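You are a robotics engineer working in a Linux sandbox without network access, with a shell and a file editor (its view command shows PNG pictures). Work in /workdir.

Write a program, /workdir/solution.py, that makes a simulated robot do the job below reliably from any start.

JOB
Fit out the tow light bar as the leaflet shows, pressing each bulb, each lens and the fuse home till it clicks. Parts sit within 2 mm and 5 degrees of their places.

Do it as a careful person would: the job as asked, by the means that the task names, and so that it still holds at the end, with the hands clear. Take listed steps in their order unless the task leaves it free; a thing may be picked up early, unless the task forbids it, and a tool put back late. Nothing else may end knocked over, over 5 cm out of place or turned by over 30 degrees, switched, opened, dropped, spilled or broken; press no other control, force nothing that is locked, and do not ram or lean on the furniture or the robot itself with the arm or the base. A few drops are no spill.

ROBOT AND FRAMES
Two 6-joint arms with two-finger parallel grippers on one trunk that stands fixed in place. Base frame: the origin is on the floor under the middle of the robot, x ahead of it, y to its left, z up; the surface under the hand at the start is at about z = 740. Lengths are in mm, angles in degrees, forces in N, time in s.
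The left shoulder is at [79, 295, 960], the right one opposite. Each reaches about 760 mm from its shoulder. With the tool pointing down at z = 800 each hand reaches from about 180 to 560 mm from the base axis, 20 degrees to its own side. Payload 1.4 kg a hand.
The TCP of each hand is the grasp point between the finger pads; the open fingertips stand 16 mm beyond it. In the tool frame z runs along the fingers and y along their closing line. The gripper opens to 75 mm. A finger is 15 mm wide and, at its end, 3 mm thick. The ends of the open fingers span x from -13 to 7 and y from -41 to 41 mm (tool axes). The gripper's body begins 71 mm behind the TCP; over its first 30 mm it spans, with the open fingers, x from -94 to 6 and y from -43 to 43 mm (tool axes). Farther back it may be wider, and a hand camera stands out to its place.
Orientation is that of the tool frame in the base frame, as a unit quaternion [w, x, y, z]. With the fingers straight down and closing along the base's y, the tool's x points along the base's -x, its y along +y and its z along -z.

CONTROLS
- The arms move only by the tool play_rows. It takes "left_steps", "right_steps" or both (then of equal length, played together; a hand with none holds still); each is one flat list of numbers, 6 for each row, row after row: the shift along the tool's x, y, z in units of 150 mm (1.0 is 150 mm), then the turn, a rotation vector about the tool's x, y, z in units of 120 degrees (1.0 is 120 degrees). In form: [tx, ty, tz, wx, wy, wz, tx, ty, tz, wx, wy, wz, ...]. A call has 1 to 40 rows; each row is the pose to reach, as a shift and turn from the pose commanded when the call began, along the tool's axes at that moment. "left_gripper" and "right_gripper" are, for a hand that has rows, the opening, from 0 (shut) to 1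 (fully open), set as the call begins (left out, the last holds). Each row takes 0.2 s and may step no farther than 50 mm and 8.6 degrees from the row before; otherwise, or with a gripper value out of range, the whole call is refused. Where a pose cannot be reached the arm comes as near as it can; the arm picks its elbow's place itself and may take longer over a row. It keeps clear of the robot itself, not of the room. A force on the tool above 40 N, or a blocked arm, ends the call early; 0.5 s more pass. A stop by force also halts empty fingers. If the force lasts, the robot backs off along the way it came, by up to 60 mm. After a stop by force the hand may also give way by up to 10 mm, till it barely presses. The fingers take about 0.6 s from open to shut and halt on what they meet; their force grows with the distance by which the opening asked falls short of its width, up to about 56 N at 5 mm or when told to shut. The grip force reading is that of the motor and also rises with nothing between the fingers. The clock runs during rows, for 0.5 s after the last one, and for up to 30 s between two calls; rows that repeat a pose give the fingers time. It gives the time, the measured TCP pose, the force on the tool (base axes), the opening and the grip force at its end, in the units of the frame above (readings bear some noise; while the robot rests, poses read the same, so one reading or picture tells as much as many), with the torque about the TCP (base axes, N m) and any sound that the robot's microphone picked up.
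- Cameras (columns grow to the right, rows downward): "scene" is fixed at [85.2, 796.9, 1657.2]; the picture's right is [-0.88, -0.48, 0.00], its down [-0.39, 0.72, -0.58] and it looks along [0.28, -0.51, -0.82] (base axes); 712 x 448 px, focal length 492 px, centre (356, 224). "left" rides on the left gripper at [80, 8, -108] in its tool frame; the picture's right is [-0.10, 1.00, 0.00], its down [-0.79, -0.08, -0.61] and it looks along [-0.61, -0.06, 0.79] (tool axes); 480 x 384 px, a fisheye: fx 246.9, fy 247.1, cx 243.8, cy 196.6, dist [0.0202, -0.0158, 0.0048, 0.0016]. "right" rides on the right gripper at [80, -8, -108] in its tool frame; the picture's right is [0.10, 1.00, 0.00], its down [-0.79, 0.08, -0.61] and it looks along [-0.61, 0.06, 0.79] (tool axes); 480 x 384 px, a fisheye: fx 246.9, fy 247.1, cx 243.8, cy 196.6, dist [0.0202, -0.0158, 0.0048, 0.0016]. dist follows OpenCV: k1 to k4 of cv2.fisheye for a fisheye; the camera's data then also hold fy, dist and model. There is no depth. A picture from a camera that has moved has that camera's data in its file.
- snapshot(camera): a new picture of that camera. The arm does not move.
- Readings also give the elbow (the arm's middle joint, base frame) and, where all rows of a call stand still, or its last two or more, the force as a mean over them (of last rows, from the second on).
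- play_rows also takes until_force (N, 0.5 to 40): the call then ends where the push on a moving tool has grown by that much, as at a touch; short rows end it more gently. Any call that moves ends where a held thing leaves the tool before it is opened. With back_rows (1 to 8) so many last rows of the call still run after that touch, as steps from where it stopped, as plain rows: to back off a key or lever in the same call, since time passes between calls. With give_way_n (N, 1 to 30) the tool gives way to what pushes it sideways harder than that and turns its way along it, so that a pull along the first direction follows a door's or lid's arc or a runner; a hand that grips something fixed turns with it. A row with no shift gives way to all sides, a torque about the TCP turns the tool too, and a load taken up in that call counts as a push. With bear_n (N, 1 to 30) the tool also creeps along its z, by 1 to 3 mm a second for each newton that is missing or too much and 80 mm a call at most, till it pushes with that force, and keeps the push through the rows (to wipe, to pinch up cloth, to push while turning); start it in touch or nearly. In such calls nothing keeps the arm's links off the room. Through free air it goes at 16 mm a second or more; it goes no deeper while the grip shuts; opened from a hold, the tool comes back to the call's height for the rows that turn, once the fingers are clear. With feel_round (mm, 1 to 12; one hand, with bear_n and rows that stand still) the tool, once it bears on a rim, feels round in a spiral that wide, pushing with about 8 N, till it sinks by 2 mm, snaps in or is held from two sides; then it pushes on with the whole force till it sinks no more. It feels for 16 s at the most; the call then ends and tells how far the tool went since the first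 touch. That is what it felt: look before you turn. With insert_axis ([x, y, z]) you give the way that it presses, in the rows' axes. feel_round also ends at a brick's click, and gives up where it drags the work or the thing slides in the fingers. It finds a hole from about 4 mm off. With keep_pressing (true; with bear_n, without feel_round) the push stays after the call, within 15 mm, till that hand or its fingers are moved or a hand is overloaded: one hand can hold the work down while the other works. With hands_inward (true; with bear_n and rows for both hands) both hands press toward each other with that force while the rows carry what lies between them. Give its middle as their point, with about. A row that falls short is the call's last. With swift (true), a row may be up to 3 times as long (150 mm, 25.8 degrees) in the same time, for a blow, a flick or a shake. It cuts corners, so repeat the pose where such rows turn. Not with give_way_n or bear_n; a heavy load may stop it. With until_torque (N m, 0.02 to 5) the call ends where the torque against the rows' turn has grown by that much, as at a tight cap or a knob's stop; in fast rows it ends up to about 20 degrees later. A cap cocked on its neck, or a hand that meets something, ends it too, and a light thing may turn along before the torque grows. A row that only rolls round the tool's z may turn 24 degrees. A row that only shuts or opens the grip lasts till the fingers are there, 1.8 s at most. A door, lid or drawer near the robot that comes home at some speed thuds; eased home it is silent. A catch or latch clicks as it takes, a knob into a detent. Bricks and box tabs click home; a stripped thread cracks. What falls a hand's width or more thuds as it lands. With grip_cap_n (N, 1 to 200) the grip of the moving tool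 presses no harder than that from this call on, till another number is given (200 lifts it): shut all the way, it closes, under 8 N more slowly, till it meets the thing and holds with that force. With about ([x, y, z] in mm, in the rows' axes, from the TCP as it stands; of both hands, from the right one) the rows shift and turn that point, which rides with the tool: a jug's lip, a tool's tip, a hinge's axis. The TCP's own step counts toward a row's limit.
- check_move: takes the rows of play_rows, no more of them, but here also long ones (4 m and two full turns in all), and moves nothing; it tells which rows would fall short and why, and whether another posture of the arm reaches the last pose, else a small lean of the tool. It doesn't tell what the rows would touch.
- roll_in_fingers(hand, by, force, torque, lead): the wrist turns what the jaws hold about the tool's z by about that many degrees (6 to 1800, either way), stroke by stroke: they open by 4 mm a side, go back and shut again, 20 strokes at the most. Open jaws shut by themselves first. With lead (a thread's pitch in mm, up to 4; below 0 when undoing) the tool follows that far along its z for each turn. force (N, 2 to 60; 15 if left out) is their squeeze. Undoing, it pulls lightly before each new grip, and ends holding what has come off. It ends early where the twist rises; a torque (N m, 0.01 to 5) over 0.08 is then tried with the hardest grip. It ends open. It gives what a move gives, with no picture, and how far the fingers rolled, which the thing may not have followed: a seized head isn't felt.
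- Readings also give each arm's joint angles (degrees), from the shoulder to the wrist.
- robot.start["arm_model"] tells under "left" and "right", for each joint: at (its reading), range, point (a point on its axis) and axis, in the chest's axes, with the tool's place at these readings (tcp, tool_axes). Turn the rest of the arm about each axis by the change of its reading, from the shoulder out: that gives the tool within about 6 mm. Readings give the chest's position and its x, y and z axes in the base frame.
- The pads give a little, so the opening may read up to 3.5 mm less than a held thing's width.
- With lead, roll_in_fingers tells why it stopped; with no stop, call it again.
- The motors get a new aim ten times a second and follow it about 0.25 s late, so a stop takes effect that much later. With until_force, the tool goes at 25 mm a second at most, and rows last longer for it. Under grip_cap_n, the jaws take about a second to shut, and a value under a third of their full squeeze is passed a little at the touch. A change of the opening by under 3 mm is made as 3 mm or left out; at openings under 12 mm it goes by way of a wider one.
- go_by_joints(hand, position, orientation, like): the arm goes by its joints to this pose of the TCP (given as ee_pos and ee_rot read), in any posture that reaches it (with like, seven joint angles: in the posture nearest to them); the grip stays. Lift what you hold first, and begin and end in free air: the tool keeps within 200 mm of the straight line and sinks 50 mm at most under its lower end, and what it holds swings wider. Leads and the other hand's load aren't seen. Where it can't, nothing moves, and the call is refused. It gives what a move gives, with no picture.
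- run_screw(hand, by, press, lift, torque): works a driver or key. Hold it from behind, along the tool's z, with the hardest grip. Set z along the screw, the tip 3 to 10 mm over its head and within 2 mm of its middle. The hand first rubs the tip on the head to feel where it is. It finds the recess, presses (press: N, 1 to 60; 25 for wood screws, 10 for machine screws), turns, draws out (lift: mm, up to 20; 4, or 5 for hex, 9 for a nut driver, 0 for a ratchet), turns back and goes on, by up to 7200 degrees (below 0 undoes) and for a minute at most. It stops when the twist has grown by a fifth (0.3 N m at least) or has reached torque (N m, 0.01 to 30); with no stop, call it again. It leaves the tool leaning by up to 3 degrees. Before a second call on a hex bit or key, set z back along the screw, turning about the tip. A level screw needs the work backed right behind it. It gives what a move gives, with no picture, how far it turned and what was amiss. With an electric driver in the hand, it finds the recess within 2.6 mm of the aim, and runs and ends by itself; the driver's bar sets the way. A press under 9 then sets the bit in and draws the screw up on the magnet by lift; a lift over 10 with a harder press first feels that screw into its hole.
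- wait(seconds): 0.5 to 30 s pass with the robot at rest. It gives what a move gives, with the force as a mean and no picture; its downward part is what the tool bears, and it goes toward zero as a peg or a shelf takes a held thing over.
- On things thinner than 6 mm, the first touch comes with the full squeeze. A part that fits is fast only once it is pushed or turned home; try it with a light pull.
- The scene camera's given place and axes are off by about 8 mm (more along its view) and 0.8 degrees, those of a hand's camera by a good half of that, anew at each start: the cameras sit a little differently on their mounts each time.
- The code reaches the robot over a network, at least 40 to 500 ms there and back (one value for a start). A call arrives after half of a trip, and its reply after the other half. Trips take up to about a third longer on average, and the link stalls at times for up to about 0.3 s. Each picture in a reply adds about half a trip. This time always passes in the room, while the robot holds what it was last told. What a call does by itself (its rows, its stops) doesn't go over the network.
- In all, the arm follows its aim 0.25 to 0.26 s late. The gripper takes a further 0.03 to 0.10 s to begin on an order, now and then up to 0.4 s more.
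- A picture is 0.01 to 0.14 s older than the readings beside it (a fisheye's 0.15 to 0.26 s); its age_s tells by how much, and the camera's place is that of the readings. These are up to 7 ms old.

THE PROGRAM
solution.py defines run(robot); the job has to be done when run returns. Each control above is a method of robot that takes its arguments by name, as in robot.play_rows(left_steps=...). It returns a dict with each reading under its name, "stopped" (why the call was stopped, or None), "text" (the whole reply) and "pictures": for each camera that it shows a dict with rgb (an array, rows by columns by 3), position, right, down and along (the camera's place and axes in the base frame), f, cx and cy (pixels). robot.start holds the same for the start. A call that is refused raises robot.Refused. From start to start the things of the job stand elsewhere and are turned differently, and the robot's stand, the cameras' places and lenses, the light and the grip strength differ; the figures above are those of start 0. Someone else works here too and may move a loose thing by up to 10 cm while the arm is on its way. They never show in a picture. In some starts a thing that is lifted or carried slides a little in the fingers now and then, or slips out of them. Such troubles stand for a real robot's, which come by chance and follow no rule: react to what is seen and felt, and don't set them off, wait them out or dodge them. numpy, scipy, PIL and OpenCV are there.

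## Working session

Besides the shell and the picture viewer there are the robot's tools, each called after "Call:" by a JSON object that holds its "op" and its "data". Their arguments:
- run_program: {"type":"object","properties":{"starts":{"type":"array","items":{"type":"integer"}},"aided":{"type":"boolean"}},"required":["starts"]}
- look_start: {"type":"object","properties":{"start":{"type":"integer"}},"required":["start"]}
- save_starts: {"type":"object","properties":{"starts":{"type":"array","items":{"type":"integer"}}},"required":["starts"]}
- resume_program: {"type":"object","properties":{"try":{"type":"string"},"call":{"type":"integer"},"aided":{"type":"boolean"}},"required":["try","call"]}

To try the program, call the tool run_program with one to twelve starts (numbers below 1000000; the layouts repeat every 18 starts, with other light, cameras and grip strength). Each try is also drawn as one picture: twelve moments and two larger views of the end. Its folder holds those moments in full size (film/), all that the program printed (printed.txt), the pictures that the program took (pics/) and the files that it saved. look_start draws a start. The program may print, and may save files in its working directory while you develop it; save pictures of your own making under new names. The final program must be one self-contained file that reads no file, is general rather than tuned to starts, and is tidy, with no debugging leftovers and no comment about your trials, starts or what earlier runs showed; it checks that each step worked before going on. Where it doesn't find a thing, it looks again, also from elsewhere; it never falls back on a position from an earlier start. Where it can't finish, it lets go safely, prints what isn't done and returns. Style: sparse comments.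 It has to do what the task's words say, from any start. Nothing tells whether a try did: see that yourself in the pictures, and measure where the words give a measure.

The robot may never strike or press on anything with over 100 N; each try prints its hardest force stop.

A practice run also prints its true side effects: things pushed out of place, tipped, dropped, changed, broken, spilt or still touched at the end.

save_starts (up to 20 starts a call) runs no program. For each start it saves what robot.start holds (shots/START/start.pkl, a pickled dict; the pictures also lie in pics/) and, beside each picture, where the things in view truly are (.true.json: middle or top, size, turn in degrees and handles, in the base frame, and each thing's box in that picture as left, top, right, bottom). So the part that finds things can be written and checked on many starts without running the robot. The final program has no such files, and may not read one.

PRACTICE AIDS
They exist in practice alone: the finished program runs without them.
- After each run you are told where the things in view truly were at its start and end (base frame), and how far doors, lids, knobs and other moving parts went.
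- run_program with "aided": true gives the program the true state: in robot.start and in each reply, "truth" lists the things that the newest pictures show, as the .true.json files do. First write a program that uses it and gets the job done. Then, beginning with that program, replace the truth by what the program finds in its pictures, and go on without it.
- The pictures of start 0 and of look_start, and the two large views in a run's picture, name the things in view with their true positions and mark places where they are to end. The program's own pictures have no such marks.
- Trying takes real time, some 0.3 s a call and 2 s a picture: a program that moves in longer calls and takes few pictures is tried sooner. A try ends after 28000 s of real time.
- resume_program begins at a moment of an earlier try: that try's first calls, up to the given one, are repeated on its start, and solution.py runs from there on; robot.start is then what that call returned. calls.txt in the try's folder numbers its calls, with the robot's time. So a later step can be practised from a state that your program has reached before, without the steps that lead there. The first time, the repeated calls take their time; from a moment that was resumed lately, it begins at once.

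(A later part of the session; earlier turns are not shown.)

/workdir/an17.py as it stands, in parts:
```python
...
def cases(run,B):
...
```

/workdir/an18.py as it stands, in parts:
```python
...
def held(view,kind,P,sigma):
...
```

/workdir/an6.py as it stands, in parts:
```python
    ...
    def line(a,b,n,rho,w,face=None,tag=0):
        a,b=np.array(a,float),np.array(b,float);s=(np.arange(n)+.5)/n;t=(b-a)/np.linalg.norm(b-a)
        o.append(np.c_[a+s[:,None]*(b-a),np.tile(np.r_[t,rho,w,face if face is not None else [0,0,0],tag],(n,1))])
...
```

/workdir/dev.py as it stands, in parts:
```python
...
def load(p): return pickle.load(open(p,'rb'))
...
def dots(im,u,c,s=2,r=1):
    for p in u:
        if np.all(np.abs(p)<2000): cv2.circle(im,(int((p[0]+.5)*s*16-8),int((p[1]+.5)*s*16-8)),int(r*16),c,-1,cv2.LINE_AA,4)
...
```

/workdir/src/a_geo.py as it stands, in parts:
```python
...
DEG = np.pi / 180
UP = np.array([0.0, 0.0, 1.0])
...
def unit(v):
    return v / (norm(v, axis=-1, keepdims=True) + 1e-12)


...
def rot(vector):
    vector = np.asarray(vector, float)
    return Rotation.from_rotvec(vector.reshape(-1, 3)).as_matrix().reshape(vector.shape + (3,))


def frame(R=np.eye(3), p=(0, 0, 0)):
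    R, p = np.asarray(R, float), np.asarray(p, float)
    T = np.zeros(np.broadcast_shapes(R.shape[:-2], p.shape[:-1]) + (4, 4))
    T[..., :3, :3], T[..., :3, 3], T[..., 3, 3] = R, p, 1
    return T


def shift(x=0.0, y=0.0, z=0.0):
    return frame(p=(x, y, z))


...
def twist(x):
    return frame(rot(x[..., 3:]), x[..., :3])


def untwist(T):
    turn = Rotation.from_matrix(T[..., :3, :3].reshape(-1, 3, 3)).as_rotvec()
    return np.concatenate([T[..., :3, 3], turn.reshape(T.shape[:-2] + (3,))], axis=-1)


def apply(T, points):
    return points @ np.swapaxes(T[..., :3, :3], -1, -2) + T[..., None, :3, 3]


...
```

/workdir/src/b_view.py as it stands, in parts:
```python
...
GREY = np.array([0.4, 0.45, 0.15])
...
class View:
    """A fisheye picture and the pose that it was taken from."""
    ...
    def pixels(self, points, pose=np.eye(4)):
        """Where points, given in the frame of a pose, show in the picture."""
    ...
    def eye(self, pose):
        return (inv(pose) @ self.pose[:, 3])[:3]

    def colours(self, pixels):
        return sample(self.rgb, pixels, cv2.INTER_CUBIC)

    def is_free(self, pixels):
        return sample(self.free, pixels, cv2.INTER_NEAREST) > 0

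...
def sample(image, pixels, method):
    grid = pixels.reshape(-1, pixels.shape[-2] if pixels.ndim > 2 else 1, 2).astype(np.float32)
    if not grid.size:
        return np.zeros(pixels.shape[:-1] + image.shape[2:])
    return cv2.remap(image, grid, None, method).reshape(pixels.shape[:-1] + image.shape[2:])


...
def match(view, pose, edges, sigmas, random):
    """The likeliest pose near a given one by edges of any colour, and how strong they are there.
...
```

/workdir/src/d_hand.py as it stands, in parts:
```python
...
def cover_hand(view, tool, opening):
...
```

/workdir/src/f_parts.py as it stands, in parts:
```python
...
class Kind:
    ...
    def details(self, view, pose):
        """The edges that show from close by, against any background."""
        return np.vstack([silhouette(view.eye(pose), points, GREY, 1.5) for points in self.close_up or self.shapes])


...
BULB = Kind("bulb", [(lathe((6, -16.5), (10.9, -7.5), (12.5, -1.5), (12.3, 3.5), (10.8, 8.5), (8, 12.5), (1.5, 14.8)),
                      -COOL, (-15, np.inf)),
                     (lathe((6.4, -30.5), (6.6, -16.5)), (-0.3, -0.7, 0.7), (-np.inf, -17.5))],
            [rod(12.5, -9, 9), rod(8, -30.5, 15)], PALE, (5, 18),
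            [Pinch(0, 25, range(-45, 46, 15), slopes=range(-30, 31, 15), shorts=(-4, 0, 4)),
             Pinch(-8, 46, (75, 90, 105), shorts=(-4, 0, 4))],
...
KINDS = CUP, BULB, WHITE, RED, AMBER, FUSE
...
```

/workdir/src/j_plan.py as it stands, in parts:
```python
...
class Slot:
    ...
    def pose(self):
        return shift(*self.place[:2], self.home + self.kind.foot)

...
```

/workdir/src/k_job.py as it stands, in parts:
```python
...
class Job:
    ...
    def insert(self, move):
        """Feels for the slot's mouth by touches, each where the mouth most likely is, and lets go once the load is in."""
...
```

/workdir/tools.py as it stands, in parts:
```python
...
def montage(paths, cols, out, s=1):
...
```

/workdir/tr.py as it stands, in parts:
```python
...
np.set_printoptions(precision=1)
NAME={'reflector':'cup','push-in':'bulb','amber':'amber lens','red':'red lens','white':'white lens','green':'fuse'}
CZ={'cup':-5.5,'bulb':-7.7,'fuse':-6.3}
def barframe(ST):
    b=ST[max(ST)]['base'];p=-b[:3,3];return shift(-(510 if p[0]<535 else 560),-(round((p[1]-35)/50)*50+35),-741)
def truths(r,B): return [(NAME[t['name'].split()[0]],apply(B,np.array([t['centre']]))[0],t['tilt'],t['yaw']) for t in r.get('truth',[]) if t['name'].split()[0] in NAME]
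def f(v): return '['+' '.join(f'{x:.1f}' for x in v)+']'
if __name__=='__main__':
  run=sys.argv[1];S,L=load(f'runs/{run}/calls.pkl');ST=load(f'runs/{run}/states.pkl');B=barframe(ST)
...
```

View /workdir/v/a.png

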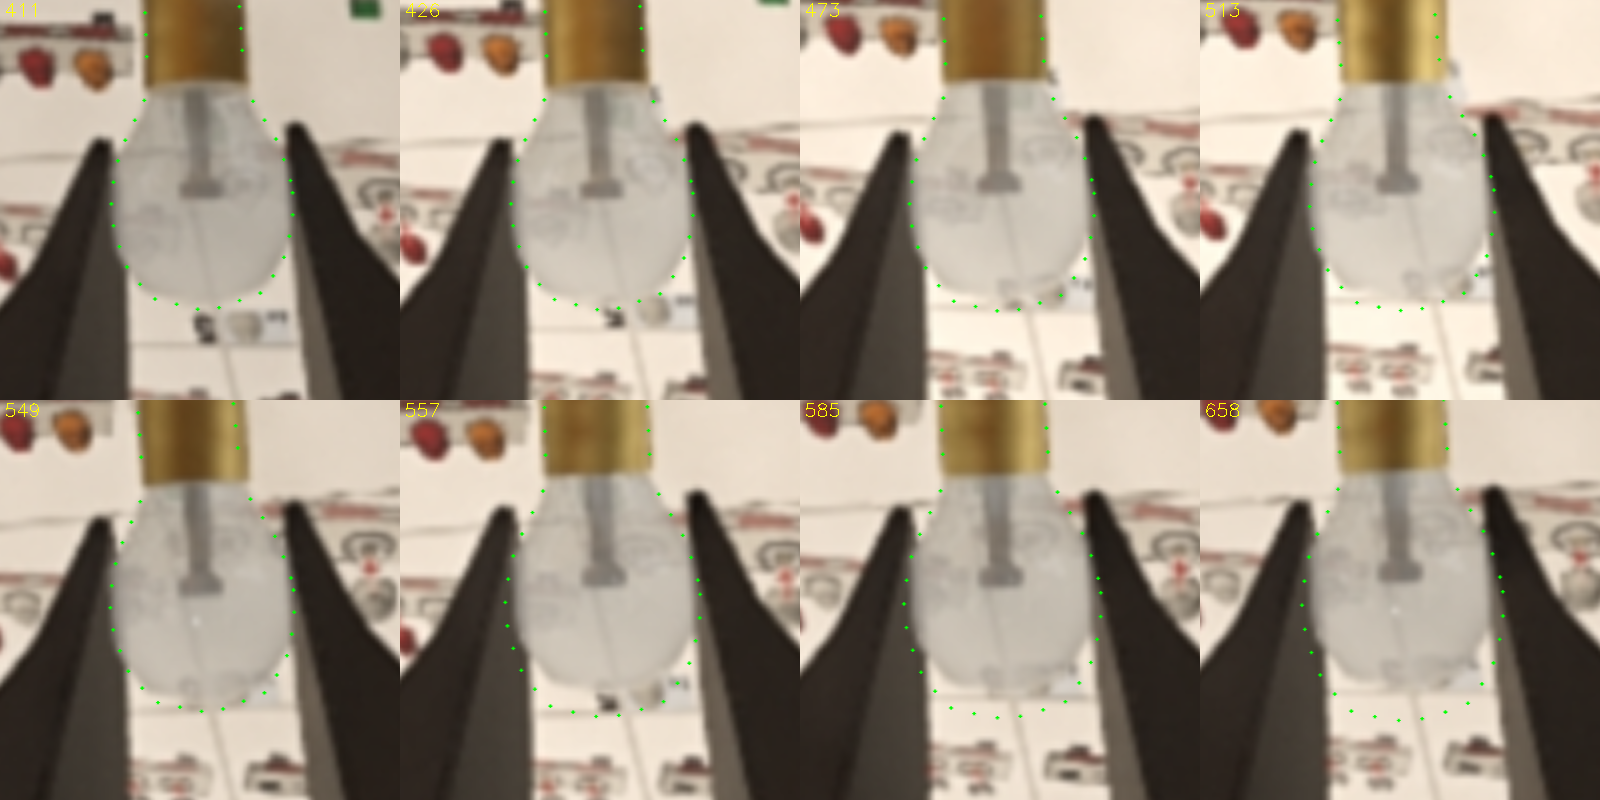

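```bash
cd /workdir && cat > an36.py <<'E'
"""in-hand estimate vs truth at each loaded snapshot; builds held.pkl"""
from tr import *
from tr import f
D=[]
for run in sorted(glob.glob('runs/019_*')+glob.glob('runs/02[1-9]_*')):
    run=run[5:];S,L=load(f'runs/{run}/calls.pkl');ST=load(f'runs/{run}/states.pkl');B=barframe(ST);last=S;cur=None
    for k,(n,kw,r) in enumerate(L,1):
        if n=='play_rows' and 'refused' not in r: last=r
        st=ST.get(k-1)
        if not st: continue
        side=kw['camera'] if n=='snapshot' else 'left' if 'left_steps' in kw else 'right'
        if not any(st[s]['load'] for s in('left','right')): cur=None
        ld=st[side]['load']
        if not ld: continue
        if cur is None: cur=dict(run=run,k=k,kind=ld[0],prior=ld[1],looks=[],side=side);D.append(cur)
        if n=='snapshot' and k in ST and ST[k][side]['load']:
            s=ST[k][side];P=s['pose']@ld[1];c=(P@[0,0,CZ.get(ld[0],12.5),1])[:3]
            T=[t for t in truths(r,B) if t[0]==ld[0]]
            if not T: continue
            t=min(T,key=lambda t:norm(t[1]-c))
            if norm(t[1]-c)>25: continue
            cur['looks'].append(dict(k=k,pic=r['pictures'][side],mount=s['mount'],tool=s['pose'],before=ld[1],after=s['load'][1],truth=t,opening=last[side+'_grip_width']))
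pickle.dump([d for d in D if d['looks']],open('held.pkl','wb'))
E
python an36.py; ls -la held.pkl; cat > an37.py <<'E'
from tr import *
from tr import f
D=load('held.pkl');kind=sys.argv[1]
def err(l,P):
    W=l['tool']@P;c=(W@[0,0,CZ.get(kind,12.5),1])[:3];y=l['tool'][:3,1];h=unit(np.cross(y,UP));d=c-l['truth'][1]
    return f"({d@h:.1f} {d@y:.1f} {d[2]:.1f} t{np.degrees(np.arctan2(W[:3,2]@h,W[2,2])):.0f})"
for d in D:
    if d['kind']!=kind or len(d['looks'])<2: continue
    print(d['run'][1:].replace('start',''),d['k'],len(d['looks']),' | '.join(f"{err(l,d['prior'])}{err(l,l['after'])}T{l['truth'][2]}" for l in d['looks'][:2]))
E
python an37.py bulb
```

```text
-rw-r--r-- 1 agent agent 369149675 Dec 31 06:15 held.pkl
19_17 277 2 (-0.8 -0.9 0.7 t79)(2.5 -0.8 0.8 t80)T79 | (1.0 -1.1 -3.6 t-1)(0.8 -0.8 -0.2 t-1)T1
19_17 315 5 (1.7 -0.3 0.7 t79)(2.6 -0.6 1.6 t82)T79 | (0.1 1.5 -0.5 t-2)(-0.8 1.6 0.4 t1)T2
19_17 426 2 (1.0 -0.4 1.0 t79)(2.0 -0.4 1.1 t79)T79 | (0.2 -0.8 -1.0 t-1)(0.0 -1.0 -0.0 t-0)T3
19_17 500 4 (0.3 0.4 0.2 t79)(1.1 0.2 0.5 t80)T80 | (1.5 -0.9 -1.6 t-0)(0.9 -1.4 -0.6 t1)T2
19_17 561 2 (0.7 0.8 2.2 t-72)(-1.2 0.8 -0.1 t-71)T77 | (0.6 1.4 2.6 t-75)(-1.3 1.4 0.2 t-74)T79
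19_17 598 2 (-0.3 -0.5 0.7 t79)(1.5 -0.2 -0.5 t78)T79 | (0.4 0.4 -0.4 t0)(1.9 0.6 1.1 t0)T1
19_3 242 4 (1.7 0.4 0.8 t79)(2.6 0.4 0.5 t79)T79 | (0.6 0.2 -0.1 t-0)(0.2 0.1 0.4 t1)T2
19_3 300 3 (0.3 1.0 1.6 t79)(1.2 1.4 1.8 t80)T79 | (0.3 -0.8 -1.4 t-1)(0.2 -0.5 -0.4 t1)T1
19_3 354 2 (0.9 -0.1 0.2 t79)(3.0 0.5 -1.0 t81)T79 | (-0.8 -1.0 0.7 t-2)(0.7 -0.6 2.7 t-0)T2
19_3 417 16 (1.4 0.0 0.7 t79)(1.9 -0.0 0.7 t80)T80 | (0.2 0.5 -0.4 t-0)(-1.9 0.1 0.2 t7)T3
19_3 607 2 (0.4 -0.2 0.0 t79)(2.1 -0.3 0.1 t80)T79 | (1.3 0.3 -1.3 t-1)(1.1 0.3 0.3 t1)T3
19_3 686 2 (1.1 -0.8 1.0 t79)(3.2 -0.8 0.2 t79)T80 | (0.3 -0.6 -0.7 t0)(2.4 -0.3 1.0 t1)T1
19_7 238 3 (1.0 1.0 -0.5 t79)(2.3 1.5 -0.2 t80)T79 | (-0.2 -0.5 -1.0 t-2)(-0.5 -0.5 0.5 t1)T2
19_7 312 2 (-1.0 -0.8 0.4 t79)(1.4 -1.0 0.1 t79)T79 | (0.6 -0.0 -0.9 t0)(1.5 -0.1 1.5 t0)T2
19_7 371 4 (1.9 -0.9 0.6 t79)(2.2 -0.8 0.4 t79)T80 | (0.1 -0.2 0.5 t-0)(-0.0 0.2 1.2 t-0)T2
19_7 456 4 (0.7 0.4 0.0 t79)(1.6 0.2 0.1 t80)T79 | (0.2 0.4 -0.2 t-1)(0.7 0.1 0.7 t0)T3
19_7 547 2 (0.6 -0.4 0.4 t79)(1.6 -0.6 0.4 t80)T79 | (0.3 -0.3 -0.5 t-1)(1.2 -0.2 0.4 t1)T2
21_18 265 2 (0.2 -0.4 1.0 t79)(2.4 0.1 0.2 t79)T80 | (1.3 -0.1 -0.2 t0)(2.9 0.3 1.7 t0)T2
21_18 334 2 (-0.1 -0.3 0.2 t79)(1.1 -0.1 0.7 t81)T80 | (1.1 -0.1 -1.1 t-2)(0.8 0.2 0.7 t-0)T1
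21_18 392 13 (1.3 0.6 0.1 t79)(1.3 0.6 -0.1 t79)T79 | (-0.2 -0.0 0.4 t-0)(-0.8 0.3 -0.0 t9)T2
21_18 543 13 (-0.2 -0.5 0.8 t79)(1.5 -0.5 1.0 t80)T79 | (0.5 -1.4 -1.6 t-1)(-0.5 -1.4 0.3 t1)T2
21_18 702 2 (0.9 -0.7 0.8 t79)(2.2 -0.9 0.4 t79)T80 | (-0.4 0.4 -1.0 t0)(0.7 0.1 0.3 t0)T1
21_18 769 5 (2.9 0.7 -0.2 t79)(2.0 0.9 -0.5 t80)T80 | (1.0 -0.3 2.2 t-1)(-0.0 0.1 1.0 t3)T2
21_18 862 2 (2.8 1.0 0.3 t79)(1.7 1.2 0.2 t79)T79 | (1.0 0.3 1.8 t-1)(1.2 0.5 0.7 t-0)T2
21_19 237 3 (0.7 0.7 0.5 t79)(1.0 0.8 0.4 t80)T79 | (0.9 -0.3 0.1 t-0)(-0.1 -0.2 0.1 t1)T1
21_19 281 3 (1.4 -0.0 0.5 t79)(2.3 -0.2 0.2 t79)T79 | (-1.2 -0.7 -0.6 t-0)(-0.5 -1.1 0.4 t-0)T1
21_19 328 2 (-0.3 0.3 -0.8 t79)(2.1 0.2 -1.3 t80)T79 | (-0.8 1.3 -1.2 t-0)(0.6 1.2 0.7 t1)T1
21_19 412 2 (-0.6 -0.2 -0.2 t79)(1.6 0.1 0.1 t80)T80 | (1.7 -0.1 -1.2 t-1)(1.9 -0.4 1.1 t1)T3
21_19 473 3 (0.7 -1.5 0.8 t79)(0.9 -1.5 0.7 t80)T79 | (-0.7 -1.5 -0.8 t-1)(-0.8 -0.9 -0.8 t2)T2
21_20 287 2 (2.1 -0.2 0.0 t79)(3.0 -0.1 0.0 t80)T79 | (1.8 0.5 0.1 t-1)(1.9 0.7 0.8 t0)T2
21_20 323 2 (0.2 -0.2 -0.0 t79)(1.0 -0.2 -0.1 t79)T79 | (1.9 -0.4 -0.7 t-0)(2.1 -0.5 0.2 t-0)T2
21_20 364 2 (1.4 0.7 -0.2 t79)(1.5 0.8 -0.9 t78)T80 | (0.5 -1.1 1.5 t1)(1.2 -1.3 1.5 t-1)T2
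21_20 429 2 (1.1 -0.0 0.3 t79)(3.1 -0.1 -0.2 t78)T80 | (0.5 1.3 -0.8 t0)(1.4 0.4 1.5 t-2)T3
21_20 535 2 (0.0 0.1 -0.8 t79)(2.3 0.4 -1.1 t79)T80 | (1.8 0.2 -1.1 t0)(1.6 0.4 1.3 t-1)T3
21_22 281 2 (0.2 -0.7 1.4 t79)(1.7 -1.1 1.1 t79)T80 | (1.3 0.9 -0.5 t0)(1.6 0.7 1.0 t-0)T1
21_22 321 2 (1.3 -0.8 0.9 t79)(1.5 -0.7 0.8 t79)T79 | (0.4 -0.4 0.7 t0)(-0.1 -0.6 1.3 t-0)T1
21_22 383 2 (1.0 0.7 1.5 t79)(1.1 0.8 1.7 t78)T79 | (2.0 0.5 0.2 t0)(1.5 0.5 0.3 t-0)T2
21_23 271 2 (1.1 0.3 1.2 t79)(1.4 0.2 1.5 t80)T80 | (1.5 0.1 0.4 t-0)(1.3 0.2 0.6 t0)T3
21_23 335 2 (1.6 0.7 0.4 t79)(0.6 0.6 1.3 t80)T79 | (3.4 0.5 0.9 t-1)(2.1 0.4 0.0 t0)T2
21_23 397 4 (2.5 -0.6 1.0 t79)(2.2 -0.5 1.3 t80)T80 | (1.6 0.1 0.7 t-1)(-0.3 0.5 -0.0 t7)T2
21_23 490 2 (1.3 -0.6 1.6 t79)(1.6 -0.3 2.1 t79)T80 | (1.5 -0.2 0.4 t0)(0.8 0.5 0.9 t0)T3
21_23 554 2 (2.4 -0.3 0.5 t79)(3.0 -0.6 -0.4 t80)T80 | (2.0 -0.3 -2.4 t-1)(2.6 -0.5 -2.6 t1)T2
21_24 282 3 (-0.3 1.0 1.6 t79)(0.6 0.6 1.8 t80)T80 | (0.6 -0.5 -0.8 t-1)(-0.6 -1.3 0.1 t1)T2
21_24 327 2 (1.3 -0.6 1.0 t79)(1.3 -0.7 1.2 t79)T79 | (2.0 2.1 0.2 t-0)(2.1 2.2 0.2 t0)T3
21_24 367 3 (0.7 -0.7 1.7 t79)(1.5 -0.4 1.6 t79)T80 | (-0.4 1.7 0.0 t0)(-0.2 1.9 0.3 t-0)T3
21_24 420 2 (0.6 -1.5 1.4 t79)(1.6 -1.8 1.4 t79)T80 | (0.4 0.3 -0.1 t-0)(1.4 0.5 0.8 t-0)T3
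21_24 463 2 (1.7 -0.7 0.7 t79)(2.7 -0.7 0.9 t78)T80 | (1.3 1.8 0.2 t1)(0.2 2.3 1.4 t-1)T2
21_25 254 2 (0.4 -0.4 1.0 t79)(2.2 -0.2 1.2 t79)T79 | (0.9 0.1 -1.3 t-1)(0.8 0.1 0.5 t-0)T1
21_25 313 4 (0.4 1.1 0.5 t79)(1.1 1.1 0.7 t79)T80 | (1.5 -0.2 -1.3 t-0)(0.7 -0.4 -0.2 t0)T2
21_25 392 5 (0.5 -0.3 1.0 t79)(0.9 -0.0 0.8 t80)T80 | (0.6 -1.2 0.1 t-1)(0.3 -0.5 0.2 t4)T2
21_25 480 10 (0.1 -0.2 1.0 t79)(0.7 0.2 0.9 t79)T79 | (0.1 -0.6 -0.3 t0)(-7.0 -0.2 1.5 t10)T2
21_25 649 2 (0.6 -0.5 1.2 t79)(1.2 -1.0 0.6 t79)T80 | (0.8 0.1 -0.1 t-0)(1.7 -0.4 0.4 t1)T1
21_26 303 2 (0.2 -0.4 -2.6 t79)(1.1 -0.0 -2.1 t79)T79 | (2.3 -0.2 -0.1 t0)(0.4 -0.1 1.1 t-1)T1
21_27 281 13 (1.6 0.6 -0.4 t79)(1.3 0.7 -0.3 t80)T79 | (2.0 0.1 0.6 t-0)(-1.2 0.1 0.2 t7)T2
21_27 439 2 (1.3 -0.1 0.7 t79)(1.8 -0.0 1.0 t79)T79 | (2.1 -0.7 0.2 t-0)(1.6 -0.7 0.9 t0)T2
21_27 478 2 (1.7 0.5 -0.2 t79)(2.3 1.1 -0.0 t80)T79 | (0.0 1.1 -1.0 t-1)(-0.4 1.8 -0.4 t1)T1
21_27 543 13 (1.2 -0.6 -0.5 t79)(-0.0 -0.7 -1.2 t80)T80 | (0.1 -0.1 2.3 t-1)(-3.4 -0.3 1.4 t3)T3
21_28 224 2 (1.8 -0.0 0.4 t79)(3.0 0.1 -0.0 t79)T79 | (0.7 -0.0 -0.4 t0)(1.7 -0.2 0.7 t-0)T2
21_28 263 6 (-0.0 0.4 0.3 t79)(0.5 0.3 0.3 t81)T76 | (-0.7 0.9 0.2 t-2)(-0.6 0.8 0.5 t1)T5
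21_28 343 3 (1.7 -0.8 0.2 t79)(1.2 -0.9 0.3 t81)T79 | (0.7 -0.5 1.5 t-1)(-0.5 -0.2 0.9 t2)T2
21_28 386 2 (1.5 -0.9 -0.4 t79)(2.4 -0.9 -0.7 t80)T80 | (-0.4 0.1 0.2 t-1)(0.8 0.2 0.8 t0)T1
21_28 448 16 (2.1 -0.9 1.2 t79)(2.6 -0.3 0.9 t79)T79 | (0.2 -1.4 0.3 t-0)(-9.8 -1.3 0.7 t-1)T1
21_29 395 5 (0.0 -0.0 0.6 t79)(0.9 0.1 0.6 t80)T80 | (0.3 -0.5 -0.7 t-1)(-1.2 -0.8 0.1 t7)T3
21_29 479 2 (0.3 0.7 0.7 t79)(0.6 0.6 0.8 t79)T79 | (0.8 -1.9 0.8 t-0)(0.7 -1.9 1.2 t-1)T1
21_29 514 3 (1.5 -0.1 -0.7 t79)(0.4 -0.4 -0.6 t82)T79 | (-1.1 0.5 0.4 t-4)(-1.4 0.3 -0.9 t1)T4
21_29 563 6 (-0.2 0.0 0.6 t79)(1.0 0.7 -0.0 t81)T79 | (-1.2 1.5 -1.8 t-2)(-0.8 2.4 -1.3 t1)T3
21_29 631 13 (-0.4 -0.8 1.0 t79)(1.0 -0.7 0.6 t80)T80 | (-1.7 -0.4 -2.9 t-1)(-1.4 -0.7 0.7 t1)T1
21_29 807 2 (-0.6 -0.8 0.3 t79)(0.8 -0.9 -0.4 t80)T80 | (-0.9 -0.2 -0.4 t-1)(-0.5 -0.0 0.6 t0)T1
21_29 878 2 (-0.4 -0.5 0.6 t79)(0.4 -0.4 -0.4 t80)T79 | (-0.2 -1.2 0.6 t-0)(1.8 -0.7 1.3 t1)T2
21_30 218 4 (0.4 -0.0 0.3 t79)(1.8 -0.2 0.1 t80)T79 | (-0.8 0.1 -1.2 t-2)(-1.2 0.4 0.2 t4)T2
21_30 280 2 (0.5 -0.8 0.3 t79)(1.5 -0.9 -0.5 t80)T80 | (-0.5 0.8 -0.1 t-1)(0.7 0.9 0.8 t0)T1
21_30 320 2 (0.5 -0.7 0.7 t79)(2.9 -0.7 1.2 t79)T79 | (3.1 0.6 -2.0 t-0)(2.9 0.2 0.6 t-0)T2
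21_30 385 3 (0.4 0.4 -0.1 t79)(0.4 0.5 0.0 t79)T79 | (0.0 -0.1 0.6 t-0)(-0.0 0.0 0.3 t1)T2
21_30 457 2 (1.0 0.3 0.2 t79)(2.1 0.2 -0.1 t79)T80 | (-0.3 0.3 -0.5 t-0)(0.0 0.5 0.8 t-0)T2
```

```bash
cd /workdir && cat > bench.py <<'E'
"""in-hand matcher benchmark"""
from tr import *
from tr import f
import os
K={k.name:k for k in KINDS}
if not os.path.exists('cases.pkl'):
    C=[]
    for d in load('held.pkl'):
        kind=K[d['kind']];L=d['looks'][:2]
        if len(L)<2: continue
        cz=CZ.get(kind.name,12.5)
        res=[l['tool'][:3,:3].T@(l['truth'][1]-(l['tool']@d['prior']@[0,0,cz,1])[:3]) for l in L]
        tl=[l['truth'][2]-np.degrees(np.arccos(np.clip((l['tool']@d['prior'])[2,2],-1,1))) for l in L]
        if np.abs(tl).max()>3.5 or norm(res[0]-res[1])>3.5: print('skip',d['run'],d['k'],kind.name,f(res[0]),f(res[1]),f(tl));continue
        r=np.mean(res,0)*(1,0,1)
        if norm(r)>3: print('slid',d['run'],d['k'],kind.name,f(res[0]),f(res[1]),f(tl))
        for n,l in enumerate(L): C.append(dict(run=d['run'],k=l['k'],n=n,kind=kind.name,prior=d['prior'],ref=shift(*r)@d['prior'],pic=l['pic'],mount=l['mount'],opening=l['opening']))
    pickle.dump(C,open('cases.pkl','wb'))
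C=load('cases.pkl')
def view_of(c):
    v=View(c['pic'],c['mount']);cover_hand(v,np.eye(4),c['opening']);return v
def bench(est,kinds,modes=('none','slide','pivot'),step=1,show=4):
    for name in kinds:
        kind=K[name];cases=[c for c in C if c['kind']==name][::step]
        for mode in modes:
            rnd=np.random.default_rng(0);E=[];t=time.time()
            for c in cases:
                P=c['prior'];a=rnd.uniform(0,6.28);s=rnd.choice([-1,1]);o=shift(*P[:3,3])
                if mode=='slide': P=shift(5*np.cos(a),0,5*np.sin(a))@P
                if mode=='pivot': P=o@frame(rot([0,s*8*DEG,0]))@inv(o)@P
                Q=est(view_of(c),kind,P,np.random.default_rng(1));foot=np.array([0,0,-kind.foot,1]);ref=c['ref']
                d=ref[:3,:3].T@((Q-ref)@foot)[:3];hx=ref[:3,:3].T@np.cross([0,1,0],ref[:3,2]);hy=ref[:3,:3].T@[0,1,0]
                E.append((d@hx,d@hy,d[2],untwist(Q@inv(ref))[4]/DEG))
            E=np.array(E);e=norm(E[:,:2],axis=1);w=np.argsort(-e)[:show]
            print(f'{name[:5]:5} {mode:5} n{len(E)} mean',f(E.mean(0)),'sd',f(E.std(0)),'pct',f(np.percentile(e,[50,90,97,100])),[(cases[i]['run'][1:].replace('start',''),cases[i]['k']) for i in w],f'{(time.time()-t)/len(E):.2f}s',flush=True)
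def old(v,kind,P,rnd): return match(v,P,kind.details(v,P),kind.slack,rnd)[0]
if __name__=='__main__':
    bench(lambda v,k,P,r:P,['bulb','cup','red lens','white lens','fuse'],['none'],show=0)
    bench(old,['bulb','cup','red lens','white lens','fuse'],show=2)
E
python bench.py
```

```text
slid 019_start17 177 cup [-1.6 1.2 -0.8] [-3.6 0.8 -2.4] [-0.1 0.0]
skip 019_start17 277 bulb [-0.9 0.9 0.5] [-2.9 1.1 -2.4] [0.0 -0.4]
skip 019_start7 657 white lens [-10.2 -1.4 -1.8] [-10.6 -0.5 -2.8] [18.7 -14.7]
slid 021_start18 137 cup [-1.7 -0.6 -2.5] [-3.8 0.8 -2.4] [-0.8 -0.9]
skip 021_start19 517 white lens [7.6 -0.2 -2.2] [14.2 -0.1 -4.6] [-0.1 -4.1]
skip 021_start19 729 amber lens [0.6 0.6 -2.0] [-0.6 0.2 1.9] [-0.0 3.0]
skip 021_start22 249 cup [2.2 -1.2 1.5] [0.6 -0.1 -1.5] [-0.2 0.2]
skip 021_start23 335 bulb [1.2 -0.7 1.2] [2.9 -0.5 -2.1] [0.1 1.2]
skip 021_start23 554 bulb [2.3 0.3 0.8] [-1.7 0.3 -2.6] [0.9 0.4]
skip 021_start23 639 red lens [6.6 0.2 -0.6] [0.5 -0.2 0.3] [0.5 -0.3]
skip 021_start23 705 red lens [1.6 0.5 2.4] [-0.3 -0.3 -0.6] [-0.4 -0.4]
skip 021_start23 849 fuse [-1.8 -0.3 0.6] [-4.3 1.6 -1.9] [-0.3 0.7]
skip 021_start24 327 bulb [0.8 0.6 1.4] [1.3 -2.1 -1.5] [0.2 2.4]
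skip 021_start30 186 cup [-1.1 -0.4 -1.9] [-0.2 -0.5 -0.7] [-0.8 7.4]
skip 021_start30 320 bulb [0.3 0.7 0.8] [-0.3 -0.6 -3.7] [-0.0 1.3]
skip 021_start30 493 white lens [1.4 2.1 0.6] [-0.0 -0.1 2.9] [-0.2 0.9]
skip 021_start30 561 red lens [0.2 0.9 1.0] [6.8 0.4 4.7] [-0.2 0.8]
skip 021_start30 762 amber lens [2.5 1.4 -1.3] [-0.1 -0.0 4.4] [0.7 -0.1]
bulb  none  n138 mean [0.1 0.0 0.3 0.0] sd [0.6 0.0 0.8 0.0] pct [0.3 1.0 1.4 2.5] [] 0.00s
cup   none  n146 mean [-0.3 -0.0 0.2 0.0] sd [0.8 0.0 0.8 0.0] pct [0.5 1.4 1.6 2.1] [] 0.00s
red l none  n34 mean [0.1 -0.0 0.6 0.0] sd [0.5 0.0 0.7 0.0] pct [0.3 1.1 1.2 1.2] [] 0.00s
white none  n18 mean [-0.1 -0.0 1.6 -0.0] sd [0.8 0.0 0.4 0.0] pct [0.7 1.3 1.3 1.3] [] 0.00s
fuse  none  n16 mean [-1.3 -0.0 -1.1 -0.0] sd [0.5 0.0 0.7 0.0] pct [1.3 1.9 2.0 2.0] [] 0.00s
bulb  none  n138 mean [-0.7 0.1 1.1 1.2] sd [2.4 0.9 0.7 2.2] pct [1.0 3.9 6.9 14.8] [('21_18', 708), ('21_25', 486)] 0.18s
bulb  slide n138 mean [-2.2 0.1 1.4 2.7] sd [3.9 1.1 0.8 3.7] pct [2.9 7.0 9.7 14.3] [('21_18', 708), ('19_7', 318)] 0.20s
bulb  pivot n138 mean [-1.2 0.2 1.2 1.9] sd [4.3 1.1 0.7 7.4] pct [4.1 6.1 7.8 13.5] [('19_7', 318), ('21_28', 455)] 0.20s
cup   none  n146 mean [-0.0 0.0 0.1 0.4] sd [0.7 0.1 0.6 0.9] pct [0.5 1.2 1.8 2.0] [('21_18', 223), ('21_26', 190)] 0.46s
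cup   slide n146 mean [0.3 0.0 -0.2 0.5] sd [1.9 0.2 1.3 1.1] pct [1.2 2.9 4.5 5.6] [('21_26', 186), ('21_24', 226)] 0.46s
cup   pivot n146 mean [0.4 0.0 -0.2 0.6] sd [1.2 0.2 0.9 1.6] pct [0.9 1.9 2.6 3.1] [('21_29', 236), ('21_28', 205)] 0.47s
red l none  n34 mean [0.4 0.0 0.4 0.0] sd [0.6 0.1 0.7 0.5] pct [0.4 1.2 1.4 2.0] [('21_18', 1030), ('21_18', 1026)] 0.24s
red l slide n34 mean [0.8 0.1 -0.0 0.0] sd [1.1 0.2 1.1 1.4] pct [0.9 2.5 2.8 2.9] [('21_20', 686), ('21_18', 985)] 0.24s
red l pivot n34 mean [0.0 0.0 0.3 1.2] sd [1.8 0.2 1.3 6.4] pct [1.6 2.4 3.2 3.9] [('19_3', 844), ('21_18', 1026)] 0.23s
white none  n18 mean [-0.1 0.1 1.1 -0.0] sd [0.4 0.1 0.4 0.3] pct [0.4 0.5 0.6 0.6] [('19_3', 744), ('19_7', 592)] 0.23s
white slide n18 mean [-0.1 0.1 1.0 0.1] sd [0.4 0.1 0.5 1.0] pct [0.3 0.6 0.7 0.7] [('19_17', 644), ('21_23', 593)] 0.24s
white pivot n18 mean [-0.4 0.1 1.4 -0.1] sd [1.6 0.1 1.0 6.8] pct [1.4 2.4 2.5 2.5] [('19_17', 644), ('21_25', 695)] 0.25s
fuse  none  n16 mean [-1.1 0.1 -0.9 -0.1] sd [0.4 0.1 0.8 0.2] pct [1.0 1.4 1.7 1.9] [('21_20', 820), ('21_18', 1163)] 0.27s
fuse  slide n16 mean [-0.6 0.1 -0.8 -1.0] sd [1.8 0.2 0.7 2.2] pct [1.2 2.6 4.1 5.0] [('21_20', 820), ('19_17', 888)] 0.28s
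fuse  pivot n16 mean [-1.2 0.1 -0.7 -0.1] sd [3.0 0.1 0.8 7.8] pct [2.8 4.4 4.8 5.0] [('21_20', 820), ('21_18', 1163)] 0.28s
```

```bash
cd /workdir && cat > /tmp/a.py <<'E'
import sys; sys.path.insert(0,'/workdir')
from bench import *
cases=[c for c in C if c['kind']=='bulb']
ims=[];acc={0:[],1:[]}
for c in cases:
    v=view_of(c);P=c['ref'];eye=v.eye(P);side=unit(np.cross(UP,eye));side*=np.sign((P[:3,:3]@side)[1])
    U,W=np.meshgrid(np.arange(-20,20,.2),np.arange(-38,22,.2));X=U[...,None]*side+W[...,None]*UP
    im=v.colours(v.pixels(X,P)).clip(0,255);acc[c['n']].append(im)
    if len(ims)<14 and (c['k']%9==0 or (c['run'],c['k']) in[('021_start18',708),('021_start25',486),('019_start7',318),('021_start28',455)]):
        im=im[...,::-1].astype(np.uint8).copy();e=BULB.details(v,P)[:,:3];r=e-eye;t=-(eye@np.cross(side,UP))/(r@np.cross(side,UP));p=eye+r*t[:,None]
        dots(im,np.c_[(p@side+20)/.2,(p[:,2]+38)/.2][::2],(0,255,0),1,1);cv2.putText(im,f'{np.degrees(np.arccos(unit(eye)[2])):.0f}',(2,12),0,.45,(0,255,255));ims.append(im)
for n in(0,1):
    im=np.mean(acc[n],0)[...,::-1].astype(np.uint8).copy()
    for z in range(-35,21,5): cv2.line(im,(0,int((z+38)/.2)),(8,int((z+38)/.2)),(0,255,255))
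    ims.append(im)
montage(ims,8,'/workdir/v/a.png')
E
python /tmp/a.py
```

```text
(no output)
```

View /workdir/v/a.png

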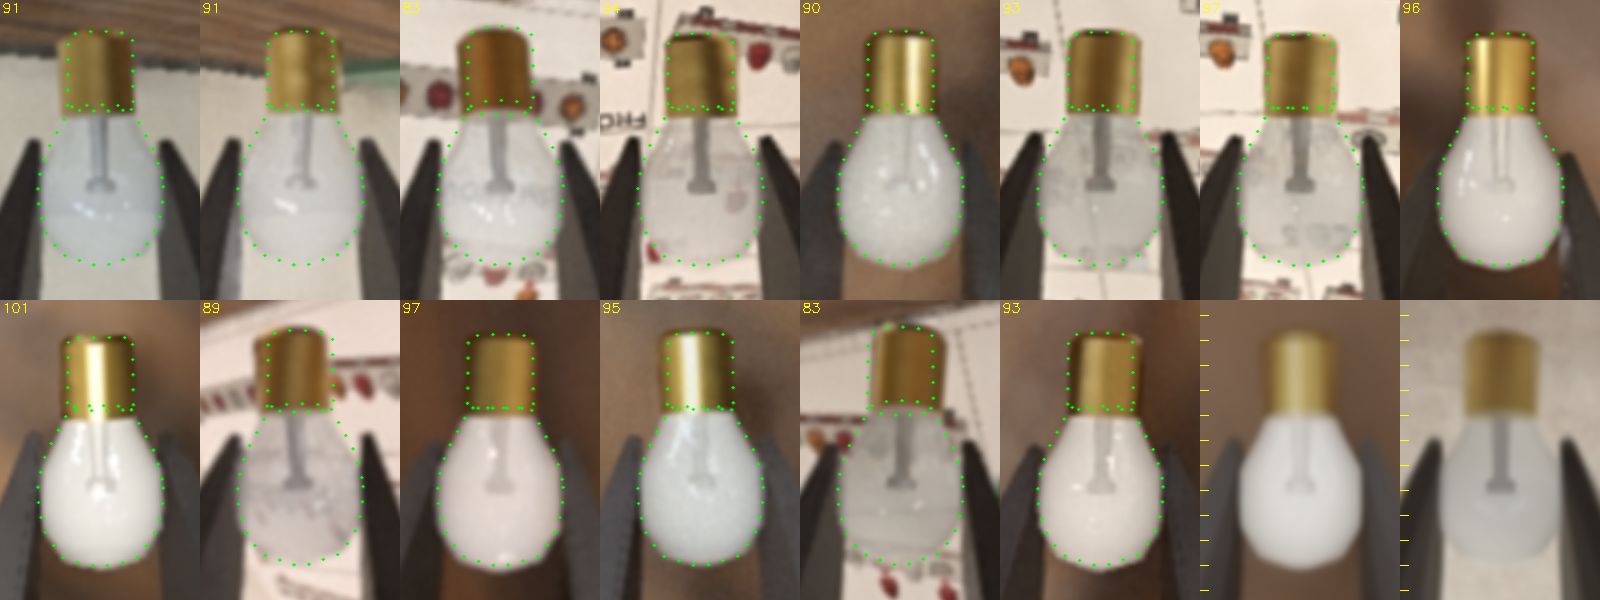

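```bash
cd /workdir && cat > /tmp/a.py <<'E'
import sys; sys.path.insert(0,'/workdir')
from bench import *
np.set_printoptions(precision=2)
cases=[c for c in C if c['kind']=='bulb']
us=np.arange(-20,20,.1);ws=np.arange(-38,22,.1);R={0:[],1:[]};Z={0:[],1:[]};zs=[-29,-27,-24,-21,-18,-16.5,-13,-11,-9,-7,-5,-2,0,2,4,6,8,10,12]
for c in cases:
    v=view_of(c);P=c['ref'];eye=v.eye(P);side=unit(np.cross(UP,eye));side*=np.sign((P[:3,:3]@side)[1])
    U,W=np.meshgrid(us,ws);im=v.colours(v.pixels(U[...,None]*side+W[...,None]*UP,P)).clip(0,255)
    im=cv2.GaussianBlur(im,(0,0),1.5)
    gx=norm(np.gradient(im,axis=1),axis=-1);gz=np.gradient(im,axis=0)
    def peak(g,t,a,b): m=(t>a)&(t<b);return t[m][np.argmax(g[m])]
    col=(us>-3)&(us<3);mid=(np.abs(us)>3)&(np.abs(us)<5)
    foot=peak(norm(gz[:,col].mean(1),axis=-1),ws,-35,-28);j=peak(gz[:,mid].mean(1)[:,2],ws,-19,-11);top=peak(norm(gz[:,col].mean(1),axis=-1),ws,12,19)
    fil=peak(gz[:,np.abs(us)<2.3].mean(1)@GREY,ws,-3,4)
    dz=j+15;row=[]
    for z in zs:
        r0=7.3 if z<-15 else np.interp(z,[-15,-7.5,-1.5,3.5,8.5,12.5],[6.5,10.9,12.5,12.3,10.8,8]);g=gx[np.abs(ws-z-dz)<.5].mean(0)
        row.append((peak(g,us,r0-2,r0+2)-peak(g,us,-r0-2,-r0+2))/2)
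    R[c['n']].append(row);Z[c['n']].append((foot-j,j,fil-j,top-j,np.degrees(np.arccos(unit(eye)[2]))))
for n in(0,1):
    print('look',n);print(np.c_[zs,np.percentile(R[n],[20,50,80],axis=0).T].T);print(np.percentile(Z[n],[10,25,50,75,90],axis=0).T)
E
python /tmp/a.py
```

```text
look 0
[[-29.   -27.   -24.   -21.   -18.   -16.5  -13.   -11.    -9.    -7.    -5.    -2.     0.     2.     4.     6.     8.    10.    12.  ]
 [  6.05   6.08   6.06   6.06   6.03   6.08   7.2    8.     9.    10.18  11.25  12.    12.1   12.15  12.1   11.95  11.4   10.23   8.85]
 [  6.4    6.55   6.55   6.5    6.45   6.45   7.45   8.25   9.4   10.6   11.5   12.1   12.2   12.2   12.15  12.05  11.65  10.65   9.15]
 [  6.75   6.8    6.87   6.95   6.85   6.87   7.8    8.62  10.22  10.92  11.85  12.25  12.35  12.37  12.3   12.2   11.8   11.2    9.65]]
[[-16.62 -16.   -15.7  -15.5  -15.2 ]
 [-16.22 -15.9  -15.2  -14.4  -13.98]
 [ 13.76  14.7   15.3   15.9   16.92]
 [ 29.88  30.2   30.5   31.1   31.52]
 [ 82.13  85.16  91.24  96.82 100.95]]
look 1
[[-29.   -27.   -24.   -21.   -18.   -16.5  -13.   -11.    -9.    -7.    -5.    -2.     0.     2.     4.     6.     8.    10.    12.  ]
 [  6.85   7.1    7.03   7.05   7.15   6.95   7.25   7.95  10.41  11.55  11.8   12.08  12.05  12.08  12.05  12.    11.73  11.35   9.08]
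 [  7.15   7.3    7.25   7.3    7.25   7.2    7.45   8.45  11.7   11.75  11.95  12.25  12.3   12.35  12.2   12.1   11.9   11.45   9.6 ]
 [  7.32   7.5    7.4    7.5    7.42   7.35   8.11   9.81  11.85  11.9   12.15  12.4   12.5   12.47  12.5   12.5   12.1   11.55   9.97]]
[[-17.42 -16.9  -16.7  -16.5  -16.18]
 [-16.32 -16.   -15.1  -14.5  -13.98]
 [ 14.78  15.2   15.5   16.2   16.72]
 [ 29.4   29.7   31.    32.    34.  ]
 [ 82.13  85.14  91.24  96.82 100.95]]
```

```bash
cd /workdir && cat > b2.py <<'E'
from bench import *
SIGHT=frame(rot([0,-35*DEG,0]))
def match2(view, pose, edges, sigmas, random, soft=12, power=2, gain=100, mask=True):
    pixel = edges[:, 3:6] * norm(edges[:, :3] - view.eye(pose), axis=1, keepdims=True) / view.focal[0]
    slopes = norm(np.gradient(view.rgb, axis=(0, 1)), axis=(0, -1))
    ceiling = 2 * cv2.GaussianBlur(cv2.dilate(slopes, np.ones((5, 5))), (0, 0), 1) + soft
    if mask: ceiling = ceiling / (cv2.GaussianBlur(view.free.astype(np.float32), (0, 0), 0.7) + 1e-3)
    keep = view.is_free(view.pixels(edges[:, :3], pose)); edges, pixel = edges[keep], pixel[keep]
    origin, results = shift(*pose[:3, 3]), [(-np.inf, pose, 0.0)]
    for sigma in sigmas if len(edges) > 10 else ():
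        mean, spread = np.zeros(6), np.diag(np.square(sigma))
        for span in (1.2, 0.8, 0.6, 0.6, 0.6):
            trials = random.multivariate_normal(mean, spread, 800)
            poses = origin @ twist(trials) @ inv(origin) @ pose
            outer, inner = (view.pixels(apply(poses, edges[:, :3] + way * pixel)) for way in (span, -span))
            contrast = norm(view.colours(outer) - view.colours(inner), axis=-1) / span
            strength = np.mean((contrast / sample(ceiling, (outer + inner) / 2, cv2.INTER_LINEAR)) ** power, axis=-1)
            score = gain * strength - 3 * np.log1p(np.sum((trials / sigmas[0]) ** 2, axis=1) / 4)
            best = np.argsort(-score)[:30]
            mean, spread = trials[best].mean(axis=0), 2 * np.cov(trials[best].T)
        results.append((score[best[0]], origin @ twist(mean) @ inv(origin) @ pose, strength[best[0]]))
    return max(results, key=lambda result: result[0])[1:]
def make(fn,slack=None,**kw):
    def est(v,kind,P,rnd):
        v=copy.copy(v);v.pose=inv(SIGHT)@v.pose;P=inv(SIGHT)@P
        return SIGHT@fn(v,P,kind.details(v,P),slack or kind.slack,rnd,**kw)[0]
    return est
if __name__=='__main__':
    if sys.argv[1]=='a':
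        for kw in (dict(),dict(power=1),dict(gain=50)):
            print(kw);bench(make(match2,**kw),['cup'],step=3,show=2)
    else:
        for kw in (dict(),dict(power=1),dict(gain=50)):
            print(kw);bench(make(match2,**kw),['red lens','amber lens','fuse'],step=1,show=0)
E
(python b2.py a > /tmp/o1 2>&1 & python b2.py b > /tmp/o2 2>&1; wait); cat /tmp/o1 /tmp/o2 | cut -c1-130
```

```text
{}
cup   none  n49 mean [0.4 0.0 -0.2 0.5] sd [1.0 0.2 0.9 1.0] pct [0.7 1.7 2.2 3.1] [('21_18', 227), ('21_26', 190)] 0.57s
cup   slide n49 mean [0.7 0.0 -0.5 0.7] sd [2.1 0.2 1.7 1.2] pct [1.6 3.3 4.7 6.0] [('19_17', 256), ('19_3', 215)] 0.55s
cup   pivot n49 mean [0.3 0.0 -0.3 1.1] sd [1.7 0.2 1.3 2.5] pct [1.2 2.5 3.7 4.1] [('21_18', 227), ('21_18', 188)] 0.55s
{'power': 1}
cup   none  n49 mean [0.4 0.0 -0.2 0.4] sd [0.8 0.2 0.8 1.0] pct [0.7 1.7 1.9 2.3] [('21_18', 227), ('21_26', 190)] 0.58s
cup   slide n49 mean [1.0 -0.0 -0.7 0.4] sd [1.7 0.2 1.2 1.1] pct [1.7 3.2 3.9 5.2] [('19_17', 256), ('21_27', 82)] 0.54s
cup   pivot n49 mean [0.7 0.0 -0.5 0.9] sd [1.3 0.2 1.0 1.9] pct [1.3 2.1 2.7 3.1] [('21_24', 257), ('21_18', 227)] 0.55s
{'gain': 50}
cup   none  n49 mean [0.0 0.0 0.1 0.4] sd [0.9 0.1 0.7 0.9] pct [0.5 1.5 2.0 2.5] [('21_18', 227), ('21_26', 190)] 0.56s
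cup   slide n49 mean [0.2 -0.0 -0.2 0.7] sd [2.5 0.2 1.7 1.2] pct [1.7 4.0 5.0 5.3] [('21_26', 83), ('19_17', 256)] 0.46s
cup   pivot n49 mean [-0.2 0.0 0.2 1.8] sd [1.6 0.2 1.1 3.2] pct [1.3 2.4 3.2 3.7] [('21_18', 227), ('21_26', 190)] 0.43s
{}
red l none  n34 mean [0.2 0.1 0.6 0.4] sd [0.7 0.2 0.6 1.2] pct [0.5 1.1 1.4 1.6] [] 0.25s
red l slide n34 mean [0.2 0.1 0.4 0.7] sd [1.1 0.2 1.0 1.7] pct [0.7 1.6 2.1 3.9] [] 0.26s
red l pivot n34 mean [-0.1 0.0 0.7 0.5] sd [1.4 0.3 1.1 5.0] pct [1.1 1.9 3.4 3.8] [] 0.24s
amber none  n32 mean [0.1 0.1 0.5 0.7] sd [0.5 0.2 0.5 1.1] pct [0.4 0.9 1.2 1.6] [] 0.25s
amber slide n32 mean [0.1 0.1 0.5 0.9] sd [0.7 0.2 0.8 1.8] pct [0.6 1.1 1.3 1.4] [] 0.25s
amber pivot n32 mean [-0.3 0.1 0.5 2.1] sd [0.8 0.2 0.9 3.4] pct [0.9 1.3 1.6 1.7] [] 0.25s
fuse  none  n16 mean [-0.5 0.1 -0.8 -0.0] sd [1.2 0.1 0.8 1.2] pct [1.1 1.9 2.2 2.4] [] 0.27s
fuse  slide n16 mean [-0.9 0.1 -0.7 0.5] sd [1.6 0.2 0.9 2.7] pct [1.5 2.8 3.9 4.0] [] 0.28s
fuse  pivot n16 mean [-0.9 0.1 -0.7 -0.1] sd [2.7 0.1 0.9 7.5] pct [2.2 4.2 4.8 5.2] [] 0.28s
{'power': 1}
red l none  n34 mean [0.2 0.0 0.5 0.2] sd [0.6 0.2 0.6 0.8] pct [0.5 1.2 1.4 1.4] [] 0.25s
red l slide n34 mean [0.4 0.1 0.1 0.8] sd [1.0 0.2 1.1 1.5] pct [0.7 1.9 2.0 3.7] [] 0.25s
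red l pivot n34 mean [0.1 0.0 0.4 0.8] sd [1.5 0.3 1.2 5.4] pct [1.3 2.2 3.2 4.0] [] 0.26s
amber none  n32 mean [0.2 0.0 0.5 0.6] sd [0.5 0.2 0.6 0.7] pct [0.4 0.9 1.0 1.2] [] 0.26s
amber slide n32 mean [0.2 0.1 0.4 0.9] sd [0.7 0.2 0.8 1.7] pct [0.5 1.3 1.4 1.6] [] 0.27s
amber pivot n32 mean [-0.2 0.1 0.4 2.2] sd [1.0 0.2 1.1 4.2] pct [1.0 1.5 1.7 1.9] [] 0.25s
fuse  none  n16 mean [-0.6 0.1 -0.8 -0.1] sd [0.9 0.1 0.8 0.7] pct [0.9 1.7 1.9 1.9] [] 0.28s
fuse  slide n16 mean [-0.7 0.1 -0.7 0.3] sd [1.4 0.1 0.8 2.3] pct [1.2 2.5 3.4 3.5] [] 0.27s
fuse  pivot n16 mean [-0.9 0.1 -0.7 -0.2] sd [2.7 0.1 0.8 7.5] pct [2.1 4.1 4.6 5.1] [] 0.28s
{'gain': 50}
red l none  n34 mean [0.2 0.1 0.6 0.2] sd [0.6 0.2 0.6 0.8] pct [0.4 1.0 1.2 1.3] [] 0.25s
red l slide n34 mean [0.3 0.1 0.5 0.4] sd [1.2 0.2 1.0 1.4] pct [0.7 1.9 2.7 3.7] [] 0.25s
red l pivot n34 mean [-0.1 0.0 0.7 0.6] sd [1.8 0.2 1.1 5.9] pct [1.6 2.4 3.3 4.2] [] 0.25s
amber none  n32 mean [0.1 0.0 0.6 0.5] sd [0.5 0.1 0.5 0.4] pct [0.3 0.9 1.0 1.2] [] 0.24s
amber slide n32 mean [0.1 0.1 0.7 0.6] sd [0.8 0.2 0.9 1.5] pct [0.5 1.3 2.0 2.1] [] 0.26s
amber pivot n32 mean [-0.3 0.1 0.6 1.4] sd [1.3 0.2 1.1 5.5] pct [1.3 1.9 2.1 2.2] [] 0.25s
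fuse  none  n16 mean [-0.7 0.1 -0.8 0.0] sd [0.8 0.1 0.8 0.5] pct [0.9 1.6 1.8 2.0] [] 0.29s
fuse  slide n16 mean [-0.9 0.1 -0.8 0.2] sd [1.8 0.2 0.8 2.2] pct [1.2 3.1 4.6 5.1] [] 0.29s
fuse  pivot n16 mean [-1.1 0.1 -0.7 -0.0] sd [2.9 0.1 0.8 7.8] pct [2.8 4.4 4.8 5.1] [] 0.29s
```

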